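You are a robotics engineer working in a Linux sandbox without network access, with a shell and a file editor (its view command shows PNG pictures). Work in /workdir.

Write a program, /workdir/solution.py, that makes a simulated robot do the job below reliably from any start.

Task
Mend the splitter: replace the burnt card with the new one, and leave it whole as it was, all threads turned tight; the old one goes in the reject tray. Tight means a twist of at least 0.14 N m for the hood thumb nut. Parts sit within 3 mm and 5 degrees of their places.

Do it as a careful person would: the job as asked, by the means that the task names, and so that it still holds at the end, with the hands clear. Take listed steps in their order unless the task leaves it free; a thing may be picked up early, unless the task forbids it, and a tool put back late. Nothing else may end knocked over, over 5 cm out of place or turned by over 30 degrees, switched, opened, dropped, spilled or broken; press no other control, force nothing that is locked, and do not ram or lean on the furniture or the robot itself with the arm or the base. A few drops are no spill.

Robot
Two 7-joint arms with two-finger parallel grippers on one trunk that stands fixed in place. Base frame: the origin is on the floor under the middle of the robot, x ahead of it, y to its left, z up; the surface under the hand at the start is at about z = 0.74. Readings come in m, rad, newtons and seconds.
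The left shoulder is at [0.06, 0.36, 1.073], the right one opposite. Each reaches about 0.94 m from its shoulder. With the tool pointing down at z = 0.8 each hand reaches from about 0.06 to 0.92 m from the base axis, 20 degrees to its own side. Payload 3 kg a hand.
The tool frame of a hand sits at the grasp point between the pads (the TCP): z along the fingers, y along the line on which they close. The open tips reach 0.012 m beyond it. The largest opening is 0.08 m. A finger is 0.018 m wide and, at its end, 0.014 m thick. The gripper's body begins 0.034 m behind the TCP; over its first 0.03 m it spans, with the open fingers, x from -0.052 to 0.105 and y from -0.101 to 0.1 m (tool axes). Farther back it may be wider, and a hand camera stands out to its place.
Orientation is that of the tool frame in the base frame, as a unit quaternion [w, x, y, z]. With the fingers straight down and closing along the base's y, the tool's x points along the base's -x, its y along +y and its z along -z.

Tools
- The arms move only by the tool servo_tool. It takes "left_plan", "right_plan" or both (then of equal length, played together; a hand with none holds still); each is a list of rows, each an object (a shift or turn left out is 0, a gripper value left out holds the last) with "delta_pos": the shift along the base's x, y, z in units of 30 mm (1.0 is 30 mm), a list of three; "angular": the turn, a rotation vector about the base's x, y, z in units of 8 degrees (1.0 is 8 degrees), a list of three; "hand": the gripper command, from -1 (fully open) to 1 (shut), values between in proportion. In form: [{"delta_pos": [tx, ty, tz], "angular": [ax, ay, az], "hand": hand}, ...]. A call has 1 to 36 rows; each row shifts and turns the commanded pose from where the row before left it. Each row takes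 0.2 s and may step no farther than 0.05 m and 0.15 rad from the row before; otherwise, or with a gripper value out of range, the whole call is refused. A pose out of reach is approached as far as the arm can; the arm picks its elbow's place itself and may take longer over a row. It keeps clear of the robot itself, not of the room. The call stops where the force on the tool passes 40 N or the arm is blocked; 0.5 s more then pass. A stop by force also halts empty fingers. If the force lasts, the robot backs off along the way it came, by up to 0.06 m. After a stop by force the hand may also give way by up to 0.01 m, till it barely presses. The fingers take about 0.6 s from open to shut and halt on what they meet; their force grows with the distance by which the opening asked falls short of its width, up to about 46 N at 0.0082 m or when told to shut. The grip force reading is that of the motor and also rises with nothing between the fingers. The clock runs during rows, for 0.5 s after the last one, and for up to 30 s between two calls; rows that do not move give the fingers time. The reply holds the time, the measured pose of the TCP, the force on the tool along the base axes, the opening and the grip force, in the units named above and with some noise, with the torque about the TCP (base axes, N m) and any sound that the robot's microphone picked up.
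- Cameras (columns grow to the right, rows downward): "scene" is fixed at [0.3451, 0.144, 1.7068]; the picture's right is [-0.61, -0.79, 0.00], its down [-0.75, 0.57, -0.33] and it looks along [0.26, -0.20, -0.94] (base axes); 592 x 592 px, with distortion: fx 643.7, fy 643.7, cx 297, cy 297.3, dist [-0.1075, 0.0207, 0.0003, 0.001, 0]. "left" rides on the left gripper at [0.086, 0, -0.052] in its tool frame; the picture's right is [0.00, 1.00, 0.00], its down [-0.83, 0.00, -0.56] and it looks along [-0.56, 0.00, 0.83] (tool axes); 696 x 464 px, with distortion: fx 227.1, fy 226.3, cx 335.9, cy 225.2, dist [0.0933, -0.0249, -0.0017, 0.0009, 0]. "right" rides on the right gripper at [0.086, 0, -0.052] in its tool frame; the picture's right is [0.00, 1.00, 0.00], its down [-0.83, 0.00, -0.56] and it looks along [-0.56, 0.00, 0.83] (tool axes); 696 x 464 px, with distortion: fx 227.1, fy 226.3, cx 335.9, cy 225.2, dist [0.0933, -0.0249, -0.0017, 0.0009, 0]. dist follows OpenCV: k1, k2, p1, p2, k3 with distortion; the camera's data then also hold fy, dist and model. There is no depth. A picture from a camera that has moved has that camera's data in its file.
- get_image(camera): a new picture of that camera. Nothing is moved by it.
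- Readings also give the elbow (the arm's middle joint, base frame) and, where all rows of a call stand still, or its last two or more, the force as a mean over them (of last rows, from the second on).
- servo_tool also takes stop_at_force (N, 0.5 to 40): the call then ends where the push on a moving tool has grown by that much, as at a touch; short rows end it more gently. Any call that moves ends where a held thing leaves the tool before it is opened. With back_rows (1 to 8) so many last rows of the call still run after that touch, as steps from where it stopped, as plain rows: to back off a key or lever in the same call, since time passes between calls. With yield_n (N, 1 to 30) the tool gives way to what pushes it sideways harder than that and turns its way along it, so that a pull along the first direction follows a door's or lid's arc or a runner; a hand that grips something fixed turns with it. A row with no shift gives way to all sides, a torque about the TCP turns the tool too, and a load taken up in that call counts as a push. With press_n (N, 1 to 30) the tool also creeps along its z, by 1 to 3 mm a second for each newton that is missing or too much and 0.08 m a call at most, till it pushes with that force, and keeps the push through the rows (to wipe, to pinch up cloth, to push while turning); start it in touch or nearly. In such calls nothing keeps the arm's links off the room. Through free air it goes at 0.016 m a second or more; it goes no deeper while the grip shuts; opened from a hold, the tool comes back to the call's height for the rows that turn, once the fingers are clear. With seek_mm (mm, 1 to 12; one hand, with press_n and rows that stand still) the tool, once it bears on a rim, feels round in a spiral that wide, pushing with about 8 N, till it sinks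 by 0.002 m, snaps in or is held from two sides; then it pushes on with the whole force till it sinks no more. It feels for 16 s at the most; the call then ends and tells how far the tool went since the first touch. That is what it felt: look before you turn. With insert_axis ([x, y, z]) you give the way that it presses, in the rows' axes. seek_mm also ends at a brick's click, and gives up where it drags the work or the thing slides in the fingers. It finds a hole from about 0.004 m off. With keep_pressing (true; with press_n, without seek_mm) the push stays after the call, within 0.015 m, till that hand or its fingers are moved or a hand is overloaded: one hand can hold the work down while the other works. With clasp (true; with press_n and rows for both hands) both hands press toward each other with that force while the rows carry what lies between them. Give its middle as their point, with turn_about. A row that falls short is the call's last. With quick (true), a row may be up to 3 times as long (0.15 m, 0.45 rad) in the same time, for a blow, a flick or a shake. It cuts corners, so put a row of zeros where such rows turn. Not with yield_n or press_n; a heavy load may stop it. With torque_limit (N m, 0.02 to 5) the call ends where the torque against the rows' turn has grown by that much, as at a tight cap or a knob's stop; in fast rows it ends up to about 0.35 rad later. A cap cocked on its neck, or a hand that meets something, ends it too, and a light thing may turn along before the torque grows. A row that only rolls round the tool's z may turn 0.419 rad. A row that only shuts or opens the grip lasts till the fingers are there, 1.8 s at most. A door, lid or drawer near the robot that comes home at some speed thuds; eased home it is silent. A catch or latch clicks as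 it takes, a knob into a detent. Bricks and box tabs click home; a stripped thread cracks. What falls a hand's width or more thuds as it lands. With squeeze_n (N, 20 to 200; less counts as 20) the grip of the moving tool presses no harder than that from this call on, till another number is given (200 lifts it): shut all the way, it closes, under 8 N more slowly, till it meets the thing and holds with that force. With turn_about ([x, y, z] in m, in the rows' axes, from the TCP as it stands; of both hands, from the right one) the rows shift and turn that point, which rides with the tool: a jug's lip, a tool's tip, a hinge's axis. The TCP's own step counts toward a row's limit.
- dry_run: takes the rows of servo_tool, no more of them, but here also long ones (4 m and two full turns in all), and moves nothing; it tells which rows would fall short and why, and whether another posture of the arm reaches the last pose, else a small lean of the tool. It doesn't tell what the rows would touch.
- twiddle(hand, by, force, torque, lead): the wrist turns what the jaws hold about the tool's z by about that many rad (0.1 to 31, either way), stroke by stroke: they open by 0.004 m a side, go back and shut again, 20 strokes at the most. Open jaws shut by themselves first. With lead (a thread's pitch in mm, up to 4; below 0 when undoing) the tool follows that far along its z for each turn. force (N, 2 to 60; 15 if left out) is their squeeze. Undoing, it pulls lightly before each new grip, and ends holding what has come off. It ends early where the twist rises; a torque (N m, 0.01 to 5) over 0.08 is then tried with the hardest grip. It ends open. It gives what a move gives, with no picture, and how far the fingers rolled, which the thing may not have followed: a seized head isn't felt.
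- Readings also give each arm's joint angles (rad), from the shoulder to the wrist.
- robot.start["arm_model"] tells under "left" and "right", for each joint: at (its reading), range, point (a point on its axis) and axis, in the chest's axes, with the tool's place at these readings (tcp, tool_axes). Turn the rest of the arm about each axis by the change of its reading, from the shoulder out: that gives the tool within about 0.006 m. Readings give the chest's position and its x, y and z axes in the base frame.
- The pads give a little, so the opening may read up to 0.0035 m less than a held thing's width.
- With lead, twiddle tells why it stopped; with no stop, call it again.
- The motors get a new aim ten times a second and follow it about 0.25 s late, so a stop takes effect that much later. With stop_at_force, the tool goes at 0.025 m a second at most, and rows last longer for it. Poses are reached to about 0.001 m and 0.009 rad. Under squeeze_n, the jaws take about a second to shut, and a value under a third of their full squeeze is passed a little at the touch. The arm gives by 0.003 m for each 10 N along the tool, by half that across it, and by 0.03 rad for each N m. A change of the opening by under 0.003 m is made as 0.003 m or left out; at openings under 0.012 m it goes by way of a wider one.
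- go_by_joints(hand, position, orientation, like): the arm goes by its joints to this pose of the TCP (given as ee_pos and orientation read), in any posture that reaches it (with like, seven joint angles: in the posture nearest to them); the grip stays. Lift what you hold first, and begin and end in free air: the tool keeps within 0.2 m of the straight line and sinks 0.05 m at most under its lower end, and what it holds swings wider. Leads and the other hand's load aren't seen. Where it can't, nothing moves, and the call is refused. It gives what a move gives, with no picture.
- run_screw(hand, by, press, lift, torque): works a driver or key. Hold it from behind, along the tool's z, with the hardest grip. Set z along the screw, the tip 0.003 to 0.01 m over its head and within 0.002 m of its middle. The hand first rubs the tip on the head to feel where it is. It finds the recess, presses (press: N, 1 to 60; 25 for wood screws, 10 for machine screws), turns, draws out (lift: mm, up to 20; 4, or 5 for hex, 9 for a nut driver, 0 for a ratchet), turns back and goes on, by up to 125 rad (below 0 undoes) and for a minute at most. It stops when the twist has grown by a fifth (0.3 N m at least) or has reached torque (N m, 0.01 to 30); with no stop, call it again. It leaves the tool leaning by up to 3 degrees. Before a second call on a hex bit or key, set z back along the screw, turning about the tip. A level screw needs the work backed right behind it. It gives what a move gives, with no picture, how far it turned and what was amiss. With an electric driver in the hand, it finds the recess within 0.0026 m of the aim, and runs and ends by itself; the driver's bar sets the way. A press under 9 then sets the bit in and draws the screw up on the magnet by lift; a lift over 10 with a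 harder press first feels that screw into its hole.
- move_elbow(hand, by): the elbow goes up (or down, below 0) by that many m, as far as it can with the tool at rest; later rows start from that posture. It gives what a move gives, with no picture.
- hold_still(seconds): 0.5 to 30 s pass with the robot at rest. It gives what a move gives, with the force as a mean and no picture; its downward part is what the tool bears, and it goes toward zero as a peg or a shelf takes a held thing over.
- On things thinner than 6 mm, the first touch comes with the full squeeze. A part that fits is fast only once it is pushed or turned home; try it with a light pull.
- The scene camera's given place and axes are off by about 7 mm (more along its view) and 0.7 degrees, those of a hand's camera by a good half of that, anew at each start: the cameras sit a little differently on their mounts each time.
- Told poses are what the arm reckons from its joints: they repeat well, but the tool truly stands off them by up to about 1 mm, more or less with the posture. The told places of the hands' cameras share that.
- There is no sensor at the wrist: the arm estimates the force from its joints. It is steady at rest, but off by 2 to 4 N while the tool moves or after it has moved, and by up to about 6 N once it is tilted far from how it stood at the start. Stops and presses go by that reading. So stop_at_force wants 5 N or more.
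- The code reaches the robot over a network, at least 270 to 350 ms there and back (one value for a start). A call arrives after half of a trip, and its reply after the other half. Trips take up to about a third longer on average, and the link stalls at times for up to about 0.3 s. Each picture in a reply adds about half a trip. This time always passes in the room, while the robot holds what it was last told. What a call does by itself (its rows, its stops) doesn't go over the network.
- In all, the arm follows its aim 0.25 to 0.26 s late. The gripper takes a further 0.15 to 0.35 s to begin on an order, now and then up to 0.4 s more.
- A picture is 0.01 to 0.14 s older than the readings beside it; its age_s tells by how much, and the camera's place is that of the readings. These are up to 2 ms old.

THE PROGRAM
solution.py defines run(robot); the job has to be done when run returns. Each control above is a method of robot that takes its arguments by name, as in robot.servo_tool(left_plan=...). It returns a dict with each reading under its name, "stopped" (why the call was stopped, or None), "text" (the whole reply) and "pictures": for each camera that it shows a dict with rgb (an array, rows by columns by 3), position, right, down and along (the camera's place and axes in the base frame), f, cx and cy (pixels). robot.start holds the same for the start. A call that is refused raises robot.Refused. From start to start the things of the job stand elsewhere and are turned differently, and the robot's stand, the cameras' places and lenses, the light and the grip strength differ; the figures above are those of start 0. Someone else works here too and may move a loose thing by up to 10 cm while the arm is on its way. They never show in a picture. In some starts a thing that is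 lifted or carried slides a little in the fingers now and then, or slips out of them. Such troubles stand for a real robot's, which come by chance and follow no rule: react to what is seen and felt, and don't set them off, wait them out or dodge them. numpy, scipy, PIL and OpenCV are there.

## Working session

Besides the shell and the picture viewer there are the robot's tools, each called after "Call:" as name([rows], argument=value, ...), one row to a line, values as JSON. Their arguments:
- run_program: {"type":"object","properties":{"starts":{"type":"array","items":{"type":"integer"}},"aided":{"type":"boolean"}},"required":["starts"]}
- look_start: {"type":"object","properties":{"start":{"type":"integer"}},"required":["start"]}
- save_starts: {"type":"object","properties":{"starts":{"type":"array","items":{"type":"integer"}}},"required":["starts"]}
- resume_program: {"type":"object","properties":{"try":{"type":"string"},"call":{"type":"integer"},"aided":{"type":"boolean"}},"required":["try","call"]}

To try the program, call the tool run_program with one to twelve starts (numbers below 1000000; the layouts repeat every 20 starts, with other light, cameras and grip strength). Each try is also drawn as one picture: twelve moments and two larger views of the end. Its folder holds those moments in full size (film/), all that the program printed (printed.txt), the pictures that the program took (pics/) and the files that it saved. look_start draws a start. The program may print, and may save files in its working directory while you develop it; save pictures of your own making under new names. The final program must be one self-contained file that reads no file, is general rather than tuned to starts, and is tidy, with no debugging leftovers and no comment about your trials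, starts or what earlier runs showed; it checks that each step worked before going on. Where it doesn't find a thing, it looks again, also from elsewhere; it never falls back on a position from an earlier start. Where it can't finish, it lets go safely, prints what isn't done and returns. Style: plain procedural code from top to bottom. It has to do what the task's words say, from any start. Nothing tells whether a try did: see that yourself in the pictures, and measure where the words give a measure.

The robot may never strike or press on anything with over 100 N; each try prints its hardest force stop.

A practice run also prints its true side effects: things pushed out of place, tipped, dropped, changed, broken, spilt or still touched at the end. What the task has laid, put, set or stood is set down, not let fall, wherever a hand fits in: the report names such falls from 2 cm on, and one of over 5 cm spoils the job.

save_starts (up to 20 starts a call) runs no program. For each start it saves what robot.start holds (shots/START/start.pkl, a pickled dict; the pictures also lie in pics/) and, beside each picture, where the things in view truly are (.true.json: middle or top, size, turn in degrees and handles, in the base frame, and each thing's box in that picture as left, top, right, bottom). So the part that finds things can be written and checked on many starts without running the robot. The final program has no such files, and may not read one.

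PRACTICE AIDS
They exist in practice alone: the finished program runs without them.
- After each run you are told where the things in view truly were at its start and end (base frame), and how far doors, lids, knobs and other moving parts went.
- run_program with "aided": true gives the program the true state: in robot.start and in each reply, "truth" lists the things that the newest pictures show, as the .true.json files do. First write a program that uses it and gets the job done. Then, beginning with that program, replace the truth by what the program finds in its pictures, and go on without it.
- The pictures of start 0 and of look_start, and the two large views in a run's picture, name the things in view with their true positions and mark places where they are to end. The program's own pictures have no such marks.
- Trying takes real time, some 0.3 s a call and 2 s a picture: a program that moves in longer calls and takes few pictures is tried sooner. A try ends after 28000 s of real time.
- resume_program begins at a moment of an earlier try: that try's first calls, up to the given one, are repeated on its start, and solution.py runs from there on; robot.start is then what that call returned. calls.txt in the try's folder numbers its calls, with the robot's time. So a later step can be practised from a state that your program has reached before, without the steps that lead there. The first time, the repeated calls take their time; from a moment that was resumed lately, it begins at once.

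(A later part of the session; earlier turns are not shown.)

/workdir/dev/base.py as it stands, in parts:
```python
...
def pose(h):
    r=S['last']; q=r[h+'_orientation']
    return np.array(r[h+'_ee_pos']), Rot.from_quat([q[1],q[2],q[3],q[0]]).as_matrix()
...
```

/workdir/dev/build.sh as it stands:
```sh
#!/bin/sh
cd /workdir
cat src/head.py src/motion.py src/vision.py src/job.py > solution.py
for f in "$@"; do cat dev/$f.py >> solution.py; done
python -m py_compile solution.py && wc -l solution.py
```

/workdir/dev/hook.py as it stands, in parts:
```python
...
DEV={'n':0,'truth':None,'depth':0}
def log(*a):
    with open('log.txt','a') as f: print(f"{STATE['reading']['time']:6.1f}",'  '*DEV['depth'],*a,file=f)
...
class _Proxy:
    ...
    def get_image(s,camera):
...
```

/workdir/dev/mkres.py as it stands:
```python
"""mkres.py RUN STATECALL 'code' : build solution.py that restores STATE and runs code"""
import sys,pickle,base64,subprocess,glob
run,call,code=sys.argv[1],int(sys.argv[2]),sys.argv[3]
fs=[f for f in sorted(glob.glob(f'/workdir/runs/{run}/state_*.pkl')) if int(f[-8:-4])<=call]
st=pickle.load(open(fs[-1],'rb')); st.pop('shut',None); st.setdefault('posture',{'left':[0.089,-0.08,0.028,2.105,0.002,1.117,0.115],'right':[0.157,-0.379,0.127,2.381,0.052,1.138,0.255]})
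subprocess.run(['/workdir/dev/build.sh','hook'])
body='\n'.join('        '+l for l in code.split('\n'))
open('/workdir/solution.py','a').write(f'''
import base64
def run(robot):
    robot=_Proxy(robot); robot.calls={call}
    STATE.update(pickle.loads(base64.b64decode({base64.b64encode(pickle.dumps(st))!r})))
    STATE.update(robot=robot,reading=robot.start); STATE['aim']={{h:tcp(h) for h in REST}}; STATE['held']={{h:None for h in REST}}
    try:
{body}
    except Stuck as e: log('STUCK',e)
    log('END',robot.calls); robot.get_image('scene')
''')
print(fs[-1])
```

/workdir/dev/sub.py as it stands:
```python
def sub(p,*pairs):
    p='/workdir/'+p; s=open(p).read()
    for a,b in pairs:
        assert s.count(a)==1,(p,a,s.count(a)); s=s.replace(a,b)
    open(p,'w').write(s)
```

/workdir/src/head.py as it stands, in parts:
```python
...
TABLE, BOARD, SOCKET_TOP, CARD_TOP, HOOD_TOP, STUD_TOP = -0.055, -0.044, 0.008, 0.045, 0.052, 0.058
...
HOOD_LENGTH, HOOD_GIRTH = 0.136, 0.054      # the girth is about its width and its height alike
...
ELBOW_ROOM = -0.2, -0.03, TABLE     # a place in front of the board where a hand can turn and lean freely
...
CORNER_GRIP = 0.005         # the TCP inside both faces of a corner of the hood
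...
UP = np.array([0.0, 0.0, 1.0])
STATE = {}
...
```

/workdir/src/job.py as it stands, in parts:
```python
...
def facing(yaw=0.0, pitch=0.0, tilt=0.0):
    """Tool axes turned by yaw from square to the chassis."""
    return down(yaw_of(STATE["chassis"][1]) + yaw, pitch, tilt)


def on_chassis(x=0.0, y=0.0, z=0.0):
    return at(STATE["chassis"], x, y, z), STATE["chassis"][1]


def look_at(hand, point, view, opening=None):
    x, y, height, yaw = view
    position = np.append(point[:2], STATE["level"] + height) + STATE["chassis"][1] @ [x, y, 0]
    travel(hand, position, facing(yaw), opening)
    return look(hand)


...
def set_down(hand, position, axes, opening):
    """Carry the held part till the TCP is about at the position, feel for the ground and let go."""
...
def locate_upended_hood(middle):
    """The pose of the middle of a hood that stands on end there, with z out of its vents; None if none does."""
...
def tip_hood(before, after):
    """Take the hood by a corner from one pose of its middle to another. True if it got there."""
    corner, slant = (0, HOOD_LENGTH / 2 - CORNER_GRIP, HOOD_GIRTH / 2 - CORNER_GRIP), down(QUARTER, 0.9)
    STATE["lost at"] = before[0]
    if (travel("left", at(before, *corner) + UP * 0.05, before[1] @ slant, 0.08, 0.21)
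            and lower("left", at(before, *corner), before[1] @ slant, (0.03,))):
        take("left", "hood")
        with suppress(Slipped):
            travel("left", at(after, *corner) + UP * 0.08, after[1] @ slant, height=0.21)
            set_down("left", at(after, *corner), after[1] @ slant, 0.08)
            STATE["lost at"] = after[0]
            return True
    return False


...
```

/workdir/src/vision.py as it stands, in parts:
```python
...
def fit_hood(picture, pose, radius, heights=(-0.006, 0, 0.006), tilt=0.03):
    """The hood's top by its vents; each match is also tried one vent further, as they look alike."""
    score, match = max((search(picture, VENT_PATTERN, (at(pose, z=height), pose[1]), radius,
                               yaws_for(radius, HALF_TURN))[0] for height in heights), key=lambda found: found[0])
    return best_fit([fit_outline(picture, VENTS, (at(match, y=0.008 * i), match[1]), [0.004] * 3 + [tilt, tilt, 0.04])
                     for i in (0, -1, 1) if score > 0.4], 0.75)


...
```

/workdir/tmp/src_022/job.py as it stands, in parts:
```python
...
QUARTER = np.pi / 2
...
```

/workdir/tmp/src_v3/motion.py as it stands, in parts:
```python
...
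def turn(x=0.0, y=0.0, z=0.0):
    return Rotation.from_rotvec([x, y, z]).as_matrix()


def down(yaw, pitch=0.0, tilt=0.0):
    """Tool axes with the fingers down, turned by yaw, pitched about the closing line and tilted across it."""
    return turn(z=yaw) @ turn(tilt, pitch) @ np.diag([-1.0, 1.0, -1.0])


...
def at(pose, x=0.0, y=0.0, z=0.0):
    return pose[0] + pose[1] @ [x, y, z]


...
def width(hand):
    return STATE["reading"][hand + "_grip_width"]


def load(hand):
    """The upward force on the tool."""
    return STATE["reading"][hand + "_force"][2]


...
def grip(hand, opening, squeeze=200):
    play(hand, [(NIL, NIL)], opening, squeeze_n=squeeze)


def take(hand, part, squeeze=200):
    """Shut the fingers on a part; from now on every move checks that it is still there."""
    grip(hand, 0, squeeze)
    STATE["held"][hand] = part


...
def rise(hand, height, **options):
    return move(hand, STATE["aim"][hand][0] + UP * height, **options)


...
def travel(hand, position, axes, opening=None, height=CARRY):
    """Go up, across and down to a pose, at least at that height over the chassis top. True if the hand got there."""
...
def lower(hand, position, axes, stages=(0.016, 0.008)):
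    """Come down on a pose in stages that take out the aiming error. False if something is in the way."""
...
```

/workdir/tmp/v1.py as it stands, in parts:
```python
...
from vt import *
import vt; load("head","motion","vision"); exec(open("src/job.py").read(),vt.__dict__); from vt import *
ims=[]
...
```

```bash
cd /workdir && python dev/mkres.py 085_start418 199 "V=[(-0.06,0.05,0.21,-QUARTER),(0.03,0.05,0.21,-QUARTER),(-0.04,0.06,0.21,0),(-0.04,-0.06,0.21,0),(0.03,-0.05,0.21,QUARTER)]
def shots(p):
    log('ROUND',p,DEV['n']+1)
    for v in V: look_at('left',np.array(p),v,0.08)
spot, square = on_chassis(*ELBOW_ROOM); middle = spot + UP * HOOD_LENGTH / 2
stand=(middle, square @ turn(z=np.pi) @ turn(QUARTER))
now=(np.array([0.634,0.356,0.777]),turn(z=0.157))
for r,new,p in ((-QUARTER,(on_chassis(0.04,0.22,BOARD+0.027)[0],turn(z=0.3)),[0.615,0.26,0.8]),(QUARTER,(on_chassis(-0.17,0.2,TABLE+0.027)[0],turn(z=0.5)),[0.56,0.28,0.8]),(np.pi,(on_chassis(0.075,0.25,BOARD+0.027)[0],turn(z=-0.2)),[0.625,0.28,0.8]),(0,(spot+UP*0.027,square),None)):
    tip_hood(now,stand)
    up=locate_upended_hood(middle)
    for _ in range(2):
        if tip_hood((up[0],up[1]@turn(y=r)),new): break
    now=new
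    if p: shots(p); shots(new[0])"
```

```text
1398 solution.py
/workdir/runs/085_start418/state_0196.pkl
```

Call:
resume_program(try="085_start418", call=199, aided=true)

```text
start 418: the program crashed; ended at 445 s after 28 calls; force stops 0; side effects: none; picture: runs/089_start418/film.png
truly, at the start (base frame, m): card hood middle [0.615, 0.12, 0.821], turned -90.0 degrees; card middle [0.58, -0.043, 0.777], turned -90.0 degrees; hood thumb nut middle [0.615, 0.176, 0.852], turned -90.0 degrees; hood thumb nut middle [0.615, 0.064, 0.852], turned -90.0 degrees; reject tray top [0.655, -0.135, 0.755], turned -90.0 degrees; reject tray middle [0.655, -0.135, 0.762], turned -90.0 degrees; splitter chassis middle [0.613, 0.12, 0.802], turned -90.0 degrees; repair board middle [0.625, 0.12, 0.751], turned -90.0 degrees; splitter leaflet middle [0.857, 0.043, 0.873], turned -90.0 degrees
truly, at the end (base frame, m): card hood middle [0.445, 0.04, 0.808], turned -139.0 degrees; card middle [0.614, 0.148, 0.819], turned -90.0 degrees; card middle [0.58, -0.042, 0.777], turned -90.0 degrees; card middle [0.614, 0.088, 0.819], turned -90.0 degrees; hood thumb nut middle [0.566, 0.386, 0.756], turned 103.0 degrees; hood thumb nut middle [0.563, 0.336, 0.756], turned 113.0 degrees; burnt card middle [0.614, 0.118, 0.819], turned -90.0 degrees; reject tray top [0.655, -0.135, 0.755], turned -90.0 degrees; splitter chassis middle [0.613, 0.12, 0.802], turned -90.0 degrees; repair board middle [0.625, 0.12, 0.751], turned -90.0 degrees; reject tray middle [0.655, -0.135, 0.762], turned -90.0 degrees; splitter leaflet middle [0.857, 0.043, 0.873], turned -90.0 degrees
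Traceback (most recent call last):
  File "solution.py", line 1417, in run
    if tip_hood((up[0],up[1]@turn(y=r)),new): break
                 ~~^^^
TypeError: 'NoneType' object is not subscriptable
```

```bash
cd /workdir && grep -E "ROUND|hood|SLIP|EV|grip left ->" runs/089_start418/log.txt | grep -v "> locate_up" | sed 's/ F=.*Mz=[-0-9.]*//; s/card\[[^]]*\]y-90t0//g; s/nut\[[^]]*\]y[0-9]*t0//g; s/BURNT.*//; s/  */ /g' | cut -c1-130 | head -70
```

```text
 377.8 > tip_hood [634. 356. 777.]r[0. 0. 9.] [415. 90. 808.]r[ 0. 127.3 127.3] call 199
 394.5 = grip left -> None l p=[624. 418.9 799. ]r[-44.2 37.4 91.6] w=0.0559 g=44.0
 416.7 < tip_hood -> True l p=[413.7 114.1 893.5]r[-30.2 -30.2 -86. ] w=0.0799 g=0.2
 425.3 pic 1 call 218 left [0.354, 0.486, 1.1378] hood[445, 40, 808]y-139t90 
 425.3 = fit_hood 0.0200 -> None 
 434.6 = fit_hood 0.0200 -> None 
 439.6 = fit_hood 0.0200 -> None 
 444.6 = fit_hood 0.0200 -> None 
 444.6 < locate_upended_hood -> None l p=[495.5 89.5 906.5]r[ 0.4 0.2 -179.9] w=0.0799 g=0.0
```

```bash
cd /workdir && python - <<'E'
import sys,re; sys.path.insert(0,'dev')
from sub import sub
sub('src/job.py',('''            STATE["lost at"] = after[0]
''','''            rise("left", 0.07)
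            STATE["lost at"] = after[0]
'''))
E
cat > tmp/code1.txt <<'E'
V=[(-0.06,0.05,0.21,-QUARTER),(0.03,0.05,0.21,-QUARTER),(-0.04,0.06,0.21,0),(-0.04,-0.06,0.21,0),(0.03,-0.05,0.21,QUARTER)]
def shots(p):
    log('ROUND',p,DEV['n']+1)
    for v in V: look_at('left',np.array(p),v,0.08)
spot, square = on_chassis(*ELBOW_ROOM); middle = spot + UP * HOOD_LENGTH / 2
stand=(middle, square @ turn(z=np.pi) @ turn(QUARTER))
now=(np.array([0.634,0.356,0.777]),turn(z=0.157))
for r,new,p in ((-QUARTER,(on_chassis(0.04,0.22,BOARD+0.027)[0],turn(z=0.3)),[0.615,0.26,0.8]),(QUARTER,(on_chassis(-0.17,0.2,TABLE+0.027)[0],turn(z=0.5)),[0.56,0.28,0.8]),(np.pi,(on_chassis(0.075,0.25,BOARD+0.027)[0],turn(z=-0.2)),[0.625,0.28,0.8]),(0,(spot+UP*0.027,square),None)):
    tip_hood(now,stand)
    up=locate_upended_hood(middle)
    for _ in range(2):
        if tip_hood((up[0],up[1]@turn(y=r)),new): break
    now=new
    if p: shots(p); shots(new[0])
E
cat > dev/hl.sh <<'E'
#!/bin/sh
grep -E "ROUND|hood|SLIP|STUCK|EV|score|grip left ->" /workdir/runs/$1*/log.txt | grep -v "> locate_up\|fit_hood.*None" | sed 's/ F=.*Mz=[-0-9.]*//; s/card\[[^]]*\]y-90t0//g; s/nut\[[^]]*\]y[0-9]*t0//g; s/BURNT.*//; s/left \[[^]]*\]//; s/  */ /g; s/ l p=.*r\[[^]]*\]//' | cut -c1-${2:-110}
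E
chmod +x dev/hl.sh; python dev/mkres.py 085_start418 199 "$(cat tmp/code1.txt)"
```

```text
1399 solution.py
/workdir/runs/085_start418/state_0196.pkl
```

Call:
resume_program(try="085_start418", call=199, aided=true)

```text
start 418: the program ran to its end; ended at 469 s after 37 calls; force stops 0; side effects: vs hood is still touched; picture: runs/090_start418/film.png
truly, at the start (base frame, m): card hood middle [0.615, 0.12, 0.821], turned -90.0 degrees; card middle [0.58, -0.043, 0.777], turned -90.0 degrees; hood thumb nut middle [0.615, 0.176, 0.852], turned -90.0 degrees; hood thumb nut middle [0.615, 0.064, 0.852], turned -90.0 degrees; reject tray top [0.655, -0.135, 0.755], turned -90.0 degrees; reject tray middle [0.655, -0.135, 0.762], turned -90.0 degrees; splitter chassis middle [0.613, 0.12, 0.802], turned -90.0 degrees; repair board middle [0.625, 0.12, 0.751], turned -90.0 degrees; splitter leaflet middle [0.857, 0.043, 0.873], turned -90.0 degrees
truly, at the end (base frame, m): card hood middle [0.615, 0.29, 0.917], turned -71.0 degrees; card middle [0.614, 0.148, 0.819], turned -90.0 degrees; card middle [0.58, -0.042, 0.777], turned -90.0 degrees; card middle [0.614, 0.088, 0.819], turned -90.0 degrees; hood thumb nut middle [0.563, 0.336, 0.756], turned 113.0 degrees; burnt card middle [0.614, 0.118, 0.819], turned -90.0 degrees; reject tray top [0.655, -0.135, 0.755], turned -90.0 degrees; splitter chassis middle [0.613, 0.12, 0.802], turned -90.0 degrees; repair board middle [0.625, 0.12, 0.751], turned -90.0 degrees; reject tray middle [0.655, -0.135, 0.762], turned -90.0 degrees; splitter leaflet middle [0.857, 0.043, 0.873], turned -90.0 degrees
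```

```bash
cd /workdir && dev/hl.sh 090 | head -70
```

```text
 377.8 > tip_hood [634. 356. 777.]r[0. 0. 9.] [415. 90. 808.]r[ 0. 127.3 127.3] call 199
 394.5 = grip left -> None w=0.0559 g=44.0
 417.7 < tip_hood -> True w=0.0799 g=0.0
 425.3 pic 1 call 218 hood[414, 93, 808]y-89t90 
 439.6 = fit_hood 0.0200 -> 1.00:[412.9 118.1 807.2]r[ 1.3 -126.1 -127.2] 
 439.6 < locate_upended_hood -> [413.5 91.1 808. ]r[ 0. 127.3 127.3] w=0.0799 g=0.0
 439.6 > tip_hood [413.5 91.1 808. ]r[69.3 69.3 69.3] [655. 340. 778.]r[ 0. 0. 17.2] call 224
 453.8 = grip left -> None w=0.0518 g=43.9
 460.1 EV w=0.0518 g=44.0 {} ['left hand out of reach, approached as far as the arm can: row 18 (row 18: joint
 461.2 EV w=0.0518 g=44.3 {} ['left hand out of reach, approached as far as the arm can: row 1 (row 1: joint 2
 464.8 EV w=0.0518 g=43.7 {'stop_at_force': 6} ['left hand out of reach, approached as far as the arm can: row
 468.4 STUCK there is no ground under the hood
 468.4 pic 4 call 236 scene hood[615, 290, 917]y-71t103
```

```bash
cd /workdir && grep "EV" runs/090_start418/log.txt | head -1 | sed 's/F=.*{}//' | cut -c1-330; cat > tmp/code1.txt <<'E'
V=[(-0.06,0.05,0.21,-QUARTER),(0.03,0.05,0.21,-QUARTER),(-0.04,0.06,0.21,0),(-0.04,-0.06,0.21,0),(0.03,-0.05,0.21,QUARTER)]
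def shots(p):
    log('ROUND',p,DEV['n']+1)
    for v in V: look_at('left',np.array(p),v,0.08)
spot, square = on_chassis(*ELBOW_ROOM); middle = spot + UP * HOOD_LENGTH / 2
stand=(middle, square @ turn(z=np.pi) @ turn(QUARTER))
now=(np.array([0.634,0.356,0.777]),turn(z=0.157))
for r,new,p in ((-QUARTER,(on_chassis(0.04,0.22,BOARD+0.027)[0],turn(z=0.3)),[0.615,0.26,0.8]),(QUARTER,(on_chassis(-0.17,0.2,TABLE+0.027)[0],turn(z=0.5)),[0.56,0.28,0.8]),(np.pi,(on_chassis(0.065,0.25,BOARD+0.027)[0],turn(z=-0.2)),[0.625,0.28,0.8]),(0,None,None)):
    tip_hood(now,stand)
    up=locate_upended_hood(middle)
    for _ in range(2):
        if tip_hood((up[0],up[1]@turn(y=r)),(spot+UP*0.027,square)): break
    if p:
        travel('left',spot+UP*0.051,facing(-QUARTER),0.08); take('left','hood')
        set_down('left',new[0]+UP*0.024,new[1]@down(-QUARTER),0.08)
        now=new; shots(p); shots(new[0])
E
python dev/mkres.py 085_start418 199 "$(cat tmp/code1.txt)"
```

```text
 460.1    EV l p=[ 603.3  347.3 1004.9]r[-27.2  35.  110.2]  ['left hand out of reach, approached as far as the arm can: row 18 (row 18: joint 2, 7 at its end (1 is at the shoulder); short by 0.01 m and 0.052 rad)']
1399 solution.py
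/workdir/runs/085_start418/state_0196.pkl
```

Call:
resume_program(try="085_start418", call=199, aided=true)

```text
start 418: the program crashed; ended at 419 s after 19 calls; force stops 0; side effects: none; picture: runs/091_start418/film.png
truly, at the start (base frame, m): card hood middle [0.615, 0.12, 0.821], turned -90.0 degrees; card middle [0.58, -0.043, 0.777], turned -90.0 degrees; hood thumb nut middle [0.615, 0.176, 0.852], turned -90.0 degrees; hood thumb nut middle [0.615, 0.064, 0.852], turned -90.0 degrees; reject tray top [0.655, -0.135, 0.755], turned -90.0 degrees; reject tray middle [0.655, -0.135, 0.762], turned -90.0 degrees; splitter chassis middle [0.613, 0.12, 0.802], turned -90.0 degrees; repair board middle [0.625, 0.12, 0.751], turned -90.0 degrees; splitter leaflet middle [0.857, 0.043, 0.873], turned -90.0 degrees
truly, at the end (base frame, m): card hood middle [0.634, 0.355, 0.777], turned -81.0 degrees; card middle [0.614, 0.148, 0.819], turned -90.0 degrees; card middle [0.58, -0.042, 0.777], turned -90.0 degrees; card middle [0.614, 0.088, 0.819], turned -90.0 degrees; hood thumb nut middle [0.566, 0.386, 0.756], turned 103.0 degrees; hood thumb nut middle [0.563, 0.336, 0.756], turned 113.0 degrees; burnt card middle [0.614, 0.118, 0.819], turned -90.0 degrees; reject tray top [0.655, -0.135, 0.755], turned -90.0 degrees; splitter chassis middle [0.613, 0.12, 0.802], turned -90.0 degrees; repair board middle [0.625, 0.12, 0.751], turned -90.0 degrees; reject tray middle [0.655, -0.135, 0.762], turned -90.0 degrees; splitter leaflet middle [0.857, 0.043, 0.873], turned -90.0 degrees
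Traceback (most recent call last):
  File "solution.py", line 1418, in run
    if tip_hood((up[0],up[1]@turn(y=r)),(spot+UP*0.027,square)): break
                 ~~^^^
TypeError: 'NoneType' object is not subscriptable
```

```bash
cd /workdir && dev/hl.sh 091 | tail -n +6 | head -70
```

```text
 418.2 < locate_upended_hood -> None w=0.0795 g=0.1
```

```bash
cd /workdir && grep -v "fit_hood" runs/091_start418/log.txt | cut -c1-330 | head -8; python - <<'E'
import pickle
st=pickle.load(open('/workdir/runs/085_start418/state_0196.pkl','rb')); print(st['model']['left']['range'])
E
```

```text
 377.8  > tip_hood [634. 356. 777.]r[0. 0. 9.] [415.  90. 808.]r[  0.  127.3 127.3] call 199
 392.6    = lower left -> True l p=[625.3 418.4 799.2]r[-44.3  38.   91.7] F=[-4.3, -1.8, -3.0] Mz=0.32 w=0.0799 g=0.0
 394.5    = grip left -> None l p=[625.1 418.4 799.5]r[-44.4  37.7  91.6] F=[-3.2, -0.6, -0.8] Mz=0.07 w=0.0559 g=44.2
 396.2    SLIPPED l p=[624.6 418.1 904.8]r[-44.2  37.5  91.4] F=[-2.9, -2.4, -1.8] Mz=-0.07 w=0.0019 g=0.1 ['stopped in row 5 (left hand): the held thing left the tool; the commanded pose is now the measured one'] call 206
 396.2  < tip_hood -> False l p=[624.6 418.1 904.8]r[-44.2  37.5  91.4] F=[-2.9, -2.4, -1.8] Mz=-0.07 w=0.0019 g=0.1
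 396.2  > locate_upended_hood [415.  90. 808.] call 206
 403.2    pic 1 call 209 left [-0.0251, 0.109, 1.263] hood[634, 355, 777]y-81t0 card[614, 148, 819]y-90t0 card[580, -42, 777]y-90t0 card[614, 88, 819]y-90t0 nut[566, 386, 756]y103t0 nut[563, 336, 756]y113t0 BURNT[614, 118, 819]y-90t0 chassis[613, 120, 802]y-90t0 tray[655, -135, 762]y-90t0 leaflet[857, 43, 873]y-90t0
 408.3    pic 2 call 212 left [-0.053, 0.2111, 1.3409]
[[-2.86234, 2.86234], [-1.72788, 1.72788], [-2.86234, 2.86234], [0.10472, 3.03687], [-2.86234, 2.86234], [-0.57596, 3.12414], [-3.64774, 2.07694]]
```

```bash
cd /workdir && python - <<'E'
s=open('tmp/code1.txt').read()
s=s.replace("    tip_hood(now,stand)\n","    for _ in range(3):\n        if tip_hood(now,stand): break\n")
open('tmp/code1.txt','w').write(s)
E
python dev/mkres.py 085_start418 199 "$(cat tmp/code1.txt)"
```

```text
1399 solution.py
/workdir/runs/085_start418/state_0196.pkl
```

Call:
resume_program(try="085_start418", call=199, aided=true)

```text
start 418: the program crashed; ended at 477 s after 43 calls; force stops 1, the hardest at 40 N; side effects: none; picture: runs/092_start418/film.png
truly, at the start (base frame, m): card hood middle [0.615, 0.12, 0.821], turned -90.0 degrees; card middle [0.58, -0.043, 0.777], turned -90.0 degrees; hood thumb nut middle [0.615, 0.176, 0.852], turned -90.0 degrees; hood thumb nut middle [0.615, 0.064, 0.852], turned -90.0 degrees; reject tray top [0.655, -0.135, 0.755], turned -90.0 degrees; reject tray middle [0.655, -0.135, 0.762], turned -90.0 degrees; splitter chassis middle [0.613, 0.12, 0.802], turned -90.0 degrees; repair board middle [0.625, 0.12, 0.751], turned -90.0 degrees; splitter leaflet middle [0.857, 0.043, 0.873], turned -90.0 degrees
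truly, at the end (base frame, m): card hood middle [0.319, 0.062, 0.768], turned 3.0 degrees; card middle [0.614, 0.148, 0.819], turned -90.0 degrees; card middle [0.58, -0.042, 0.777], turned -90.0 degrees; card middle [0.614, 0.088, 0.819], turned -90.0 degrees; burnt card middle [0.614, 0.118, 0.819], turned -90.0 degrees; reject tray top [0.655, -0.135, 0.755], turned -90.0 degrees; splitter chassis middle [0.613, 0.12, 0.802], turned -90.0 degrees; repair board middle [0.625, 0.12, 0.751], turned -90.0 degrees; reject tray middle [0.655, -0.135, 0.762], turned -90.0 degrees; splitter leaflet middle [0.857, 0.043, 0.873], turned -90.0 degrees
Traceback (most recent call last):
  File "solution.py", line 1422, in run
    set_down('left',new[0]+UP*0.024,new[1]@down(-QUARTER),0.08)
    ~~~~~~~~^^^^^^^^^^^^^^^^^^^^^^^^^^^^^^^^^^^^^^^^^^^^^^^^^^^
  File "solution.py", line 1380, in g
    try: r=f(*a,**k)
           ~^^^^^^^^
  File "solution.py", line 739, in set_down
    travel(hand, position + UP * 0.02, axes)
    ~~~~~~^^^^^^^^^^^^^^^^^^^^^^^^^^^^^^^^^^
  File "solution.py", line 211, in travel
    rise(hand, level - STATE["aim"][hand][0][2], step=0.025)
    ~~~~^^^^^^^^^^^^^^^^^^^^^^^^^^^^^^^^^^^^^^^^^^^^^^^^^^^^
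  File "solution.py", line 191, in rise
    return move(hand, STATE["aim"][hand][0] + UP * height, **options)
  File "solution.py", line 185, in move
    if not play(hand, steps[first:first + rows], opening, **options):
           ~~~~^^^^^^^^^^^^^^^^^^^^^^^^^^^^^^^^^^^^^^^^^^^^^^^^^^^^^
  File "solution.py", line 1364, in play
    try: ok=_play(hand,steps,opening,**o)
            ~~~~~^^^^^^^^^^^^^^^^^^^^^^^^
  File "solution.py", line 134, in play
    raise Slipped(f"the {hand} hand has lost what it held")
<run_path>.Slipped: the left hand has lost what it held
```

```bash
cd /workdir && dev/hl.sh 092 | grep -v "> tip_hood\|= fit_hood" | head -70
```

```text
 394.6 = grip left -> None w=0.0559 g=43.3
 417.6 < tip_hood -> True w=0.0799 g=0.0
 425.2 pic 1 call 218 hood[414, 94, 808]y-90t90 
 439.4 < locate_upended_hood -> [413.3 91.2 808. ]r[ 0. 127.3 127.3] w=0.0799 g=0.1
 453.6 = grip left -> None w=0.0518 g=43.3
 455.2 SLIPPED w=0.0 g=32.8 ['stopped in row 4 (left hand): the held thing left the tool; the commanded pose i
 455.2 < tip_hood -> False w=0.0 g=32.8
 465.8 = grip left -> None w=0.0518 g=44.4
 467.7 SLIPPED w=0.0 g=20.1 ['stopped in row 5 (left hand): the held thing left the tool; the commanded pose i
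 467.7 < tip_hood -> False w=0.0 g=20.1
 473.8 EV w=0.0799 g=0.3 {} ['stopped in row 5 (left hand): the force on the tool passed its limit at 40 N (th
 475.4 = grip left -> None w=0.0 g=33.6
 477.1 SLIPPED w=0.0 g=33.7 [] call 242
```

```bash
cd /workdir && ls runs/066_start246/state_* | sed 's/.*state_//' | tr '\n' ' ' | cut -c1-400; cat > tmp/code2.txt <<'E'
global CORNER_GRIP
spot, square = on_chassis(*ELBOW_ROOM); middle = spot + UP * HOOD_LENGTH / 2
stand=(middle, square @ turn(z=np.pi) @ turn(QUARTER))
now=(np.array([0.686,0.3565,0.777]),np.eye(3))
def truth():
    t=[x for x in robot.r.get_image(camera='left')['truth'] if x['name']=='card hood']
    return t and (t[0]['centre'],t[0]['yaw'],t[0]['tilt'])
def trial(pose,inset,lean=0.9):
    corner,slant=(0,HOOD_LENGTH/2-inset,HOOD_GIRTH/2-inset),down(QUARTER,lean)
    travel('left',at(pose,*corner)+UP*0.05,pose[1]@slant,0.08,0.16); lower('left',at(pose,*corner),pose[1]@slant,(0.03,))
    grip('left',0); w=[width('left')]; t0=truth()
    for i in range(3): rise('left',0.008,step=0.004); w.append(width('left'))
    t1=truth(); rise('left',-0.022,step=0.004,stop_at_force=8); grip('left',0.08); rise('left',0.06)
    log('hood TRIAL',inset,lean,w,t0,t1)
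tip_hood(now,stand)
up=locate_upended_hood(middle)
for inset in (0.005,0.009,0.013): trial((up[0],up[1]@turn(y=QUARTER)),inset)
trial(up,0.005)
E
python dev/mkres.py 066_start246 294 "$(cat tmp/code2.txt)"
```

```text
0005.pkl 0008.pkl 0017.pkl 0021.pkl 0025.pkl 0029.pkl 0033.pkl 0036.pkl 0045.pkl 0050.pkl 0055.pkl 0060.pkl 0065.pkl 0069.pkl 0074.pkl 0120.pkl 0130.pkl 0176.pkl 0186.pkl 0189.pkl 0205.pkl 0208.pkl 0217.pkl 0232.pkl 0236.pkl 0243.pkl 0251.pkl 0253.pkl 0259.pkl 0262.pkl 0277.pkl 0281.pkl 0294.pkl 0297.pkl 0306.pkl 0316.pkl 0319.pkl 0334.pkl 0389.pkl 0404.pkl 0458.pkl 
1399 solution.py
/workdir/runs/066_start246/state_0294.pkl
```

Call:
resume_program(try="066_start246", call=294, aided=true)

```text
start 246: the program ran to its end; ended at 693 s after 82 calls; force stops 0; side effects: none; picture: runs/093_start246/film.png
truly, at the start (base frame, m): card hood middle [0.665, 0.12, 0.821], turned -90.0 degrees; card middle [0.63, -0.043, 0.777], turned -90.0 degrees; hood thumb nut middle [0.665, 0.176, 0.852], turned -90.0 degrees; hood thumb nut middle [0.665, 0.064, 0.852], turned -90.0 degrees; reject tray top [0.626, -0.135, 0.755], turned 177.0 degrees; reject tray middle [0.626, -0.135, 0.762], turned 177.0 degrees; splitter chassis middle [0.663, 0.12, 0.802], turned -90.0 degrees; repair board middle [0.675, 0.12, 0.751], turned -90.0 degrees
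truly, at the end (base frame, m): card hood middle [0.447, 0.032, 0.766], turned -120.0 degrees; card middle [0.666, 0.148, 0.819], turned -90.0 degrees; card middle [0.666, 0.118, 0.819], turned -90.0 degrees; card middle [0.665, 0.088, 0.819], turned -90.0 degrees; hood thumb nut middle [0.615, 0.386, 0.756], turned 100.0 degrees; hood thumb nut middle [0.616, 0.337, 0.756], turned 104.0 degrees; burnt card middle [0.633, -0.136, 0.759], turned -179.0 degrees; reject tray top [0.626, -0.134, 0.755], turned 177.0 degrees; splitter chassis middle [0.664, 0.121, 0.802], turned -90.0 degrees; repair board middle [0.675, 0.121, 0.751], turned -90.0 degrees; reject tray middle [0.626, -0.134, 0.762], turned 177.0 degrees
```

```bash
cd /workdir && dev/hl.sh 093 190 | grep -v "> tip_hood\|= fit_hood\|= grip" | head -30
```

```text
 584.9 < tip_hood -> True w=0.0799 g=0.0
 594.1 pic 1 call 313 hood[466, 92, 808]y-90t90 
 604.6 < locate_upended_hood -> [467. 88.8 807.9]r[ 0.1 127.2 127.2] w=0.0799 g=0.1
 629.0 hood TRIAL 0.005 0.9 [0.0517, 0.0517, 0.0517, 0.0517] ([0.466, 0.09, 0.808], 91.0, 90) ([0.466, 0.09, 0.832], 100.0, 90)
 649.0 hood TRIAL 0.009 0.9 [0.0517, 0.0517, 0.0517, 0.0517] ([0.466, 0.089, 0.808], -93.0, 90) ([0.466, 0.089, 0.832], -118.0, 90)
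 669.7 hood TRIAL 0.013 0.9 [0.0381, 0.0381, 0.0381, 0.0381] ([0.464, 0.075, 0.811], -91.0, 96) ([0.464, 0.075, 0.836], -90.0, 97)
 692.5 hood TRIAL 0.005 0.9 [0.0, 0.0, 0.0, 0.0] ([0.447, 0.032, 0.766], -120.0, 180) ([0.447, 0.032, 0.766], -120.0, 180)
 692.5 pic 4 call 368 scene hood[447, 32, 766]y-120t180
```

```bash
cd /workdir && md5sum solution.py tmp/final_v3.py && wc -l solution.py tmp/final_v3.py && ls src tmp/src_v3 && diff -rq src tmp/src_v3; ls runs 2>/dev/null | tail -5; ls
```

```text
424cf6073dc0378c453f387ec32eb376  solution.py
0bac27e69baa5c983a14a8c36bed45c7  tmp/final_v3.py
  1426 solution.py
  1229 tmp/final_v3.py
  2655 total
src:
head.py
job.py
motion.py
vision.py

tmp/src_v3:
head.py
job.py
motion.py
vision.py
Files src/head.py and tmp/src_v3/head.py differ
Files src/job.py and tmp/src_v3/job.py differ
Files src/vision.py and tmp/src_v3/vision.py differ
089_start418
090_start418
091_start418
092_start418
093_start246
__pycache__
dev
pics
runs
shots
solution.py
src
start0
tmp
```

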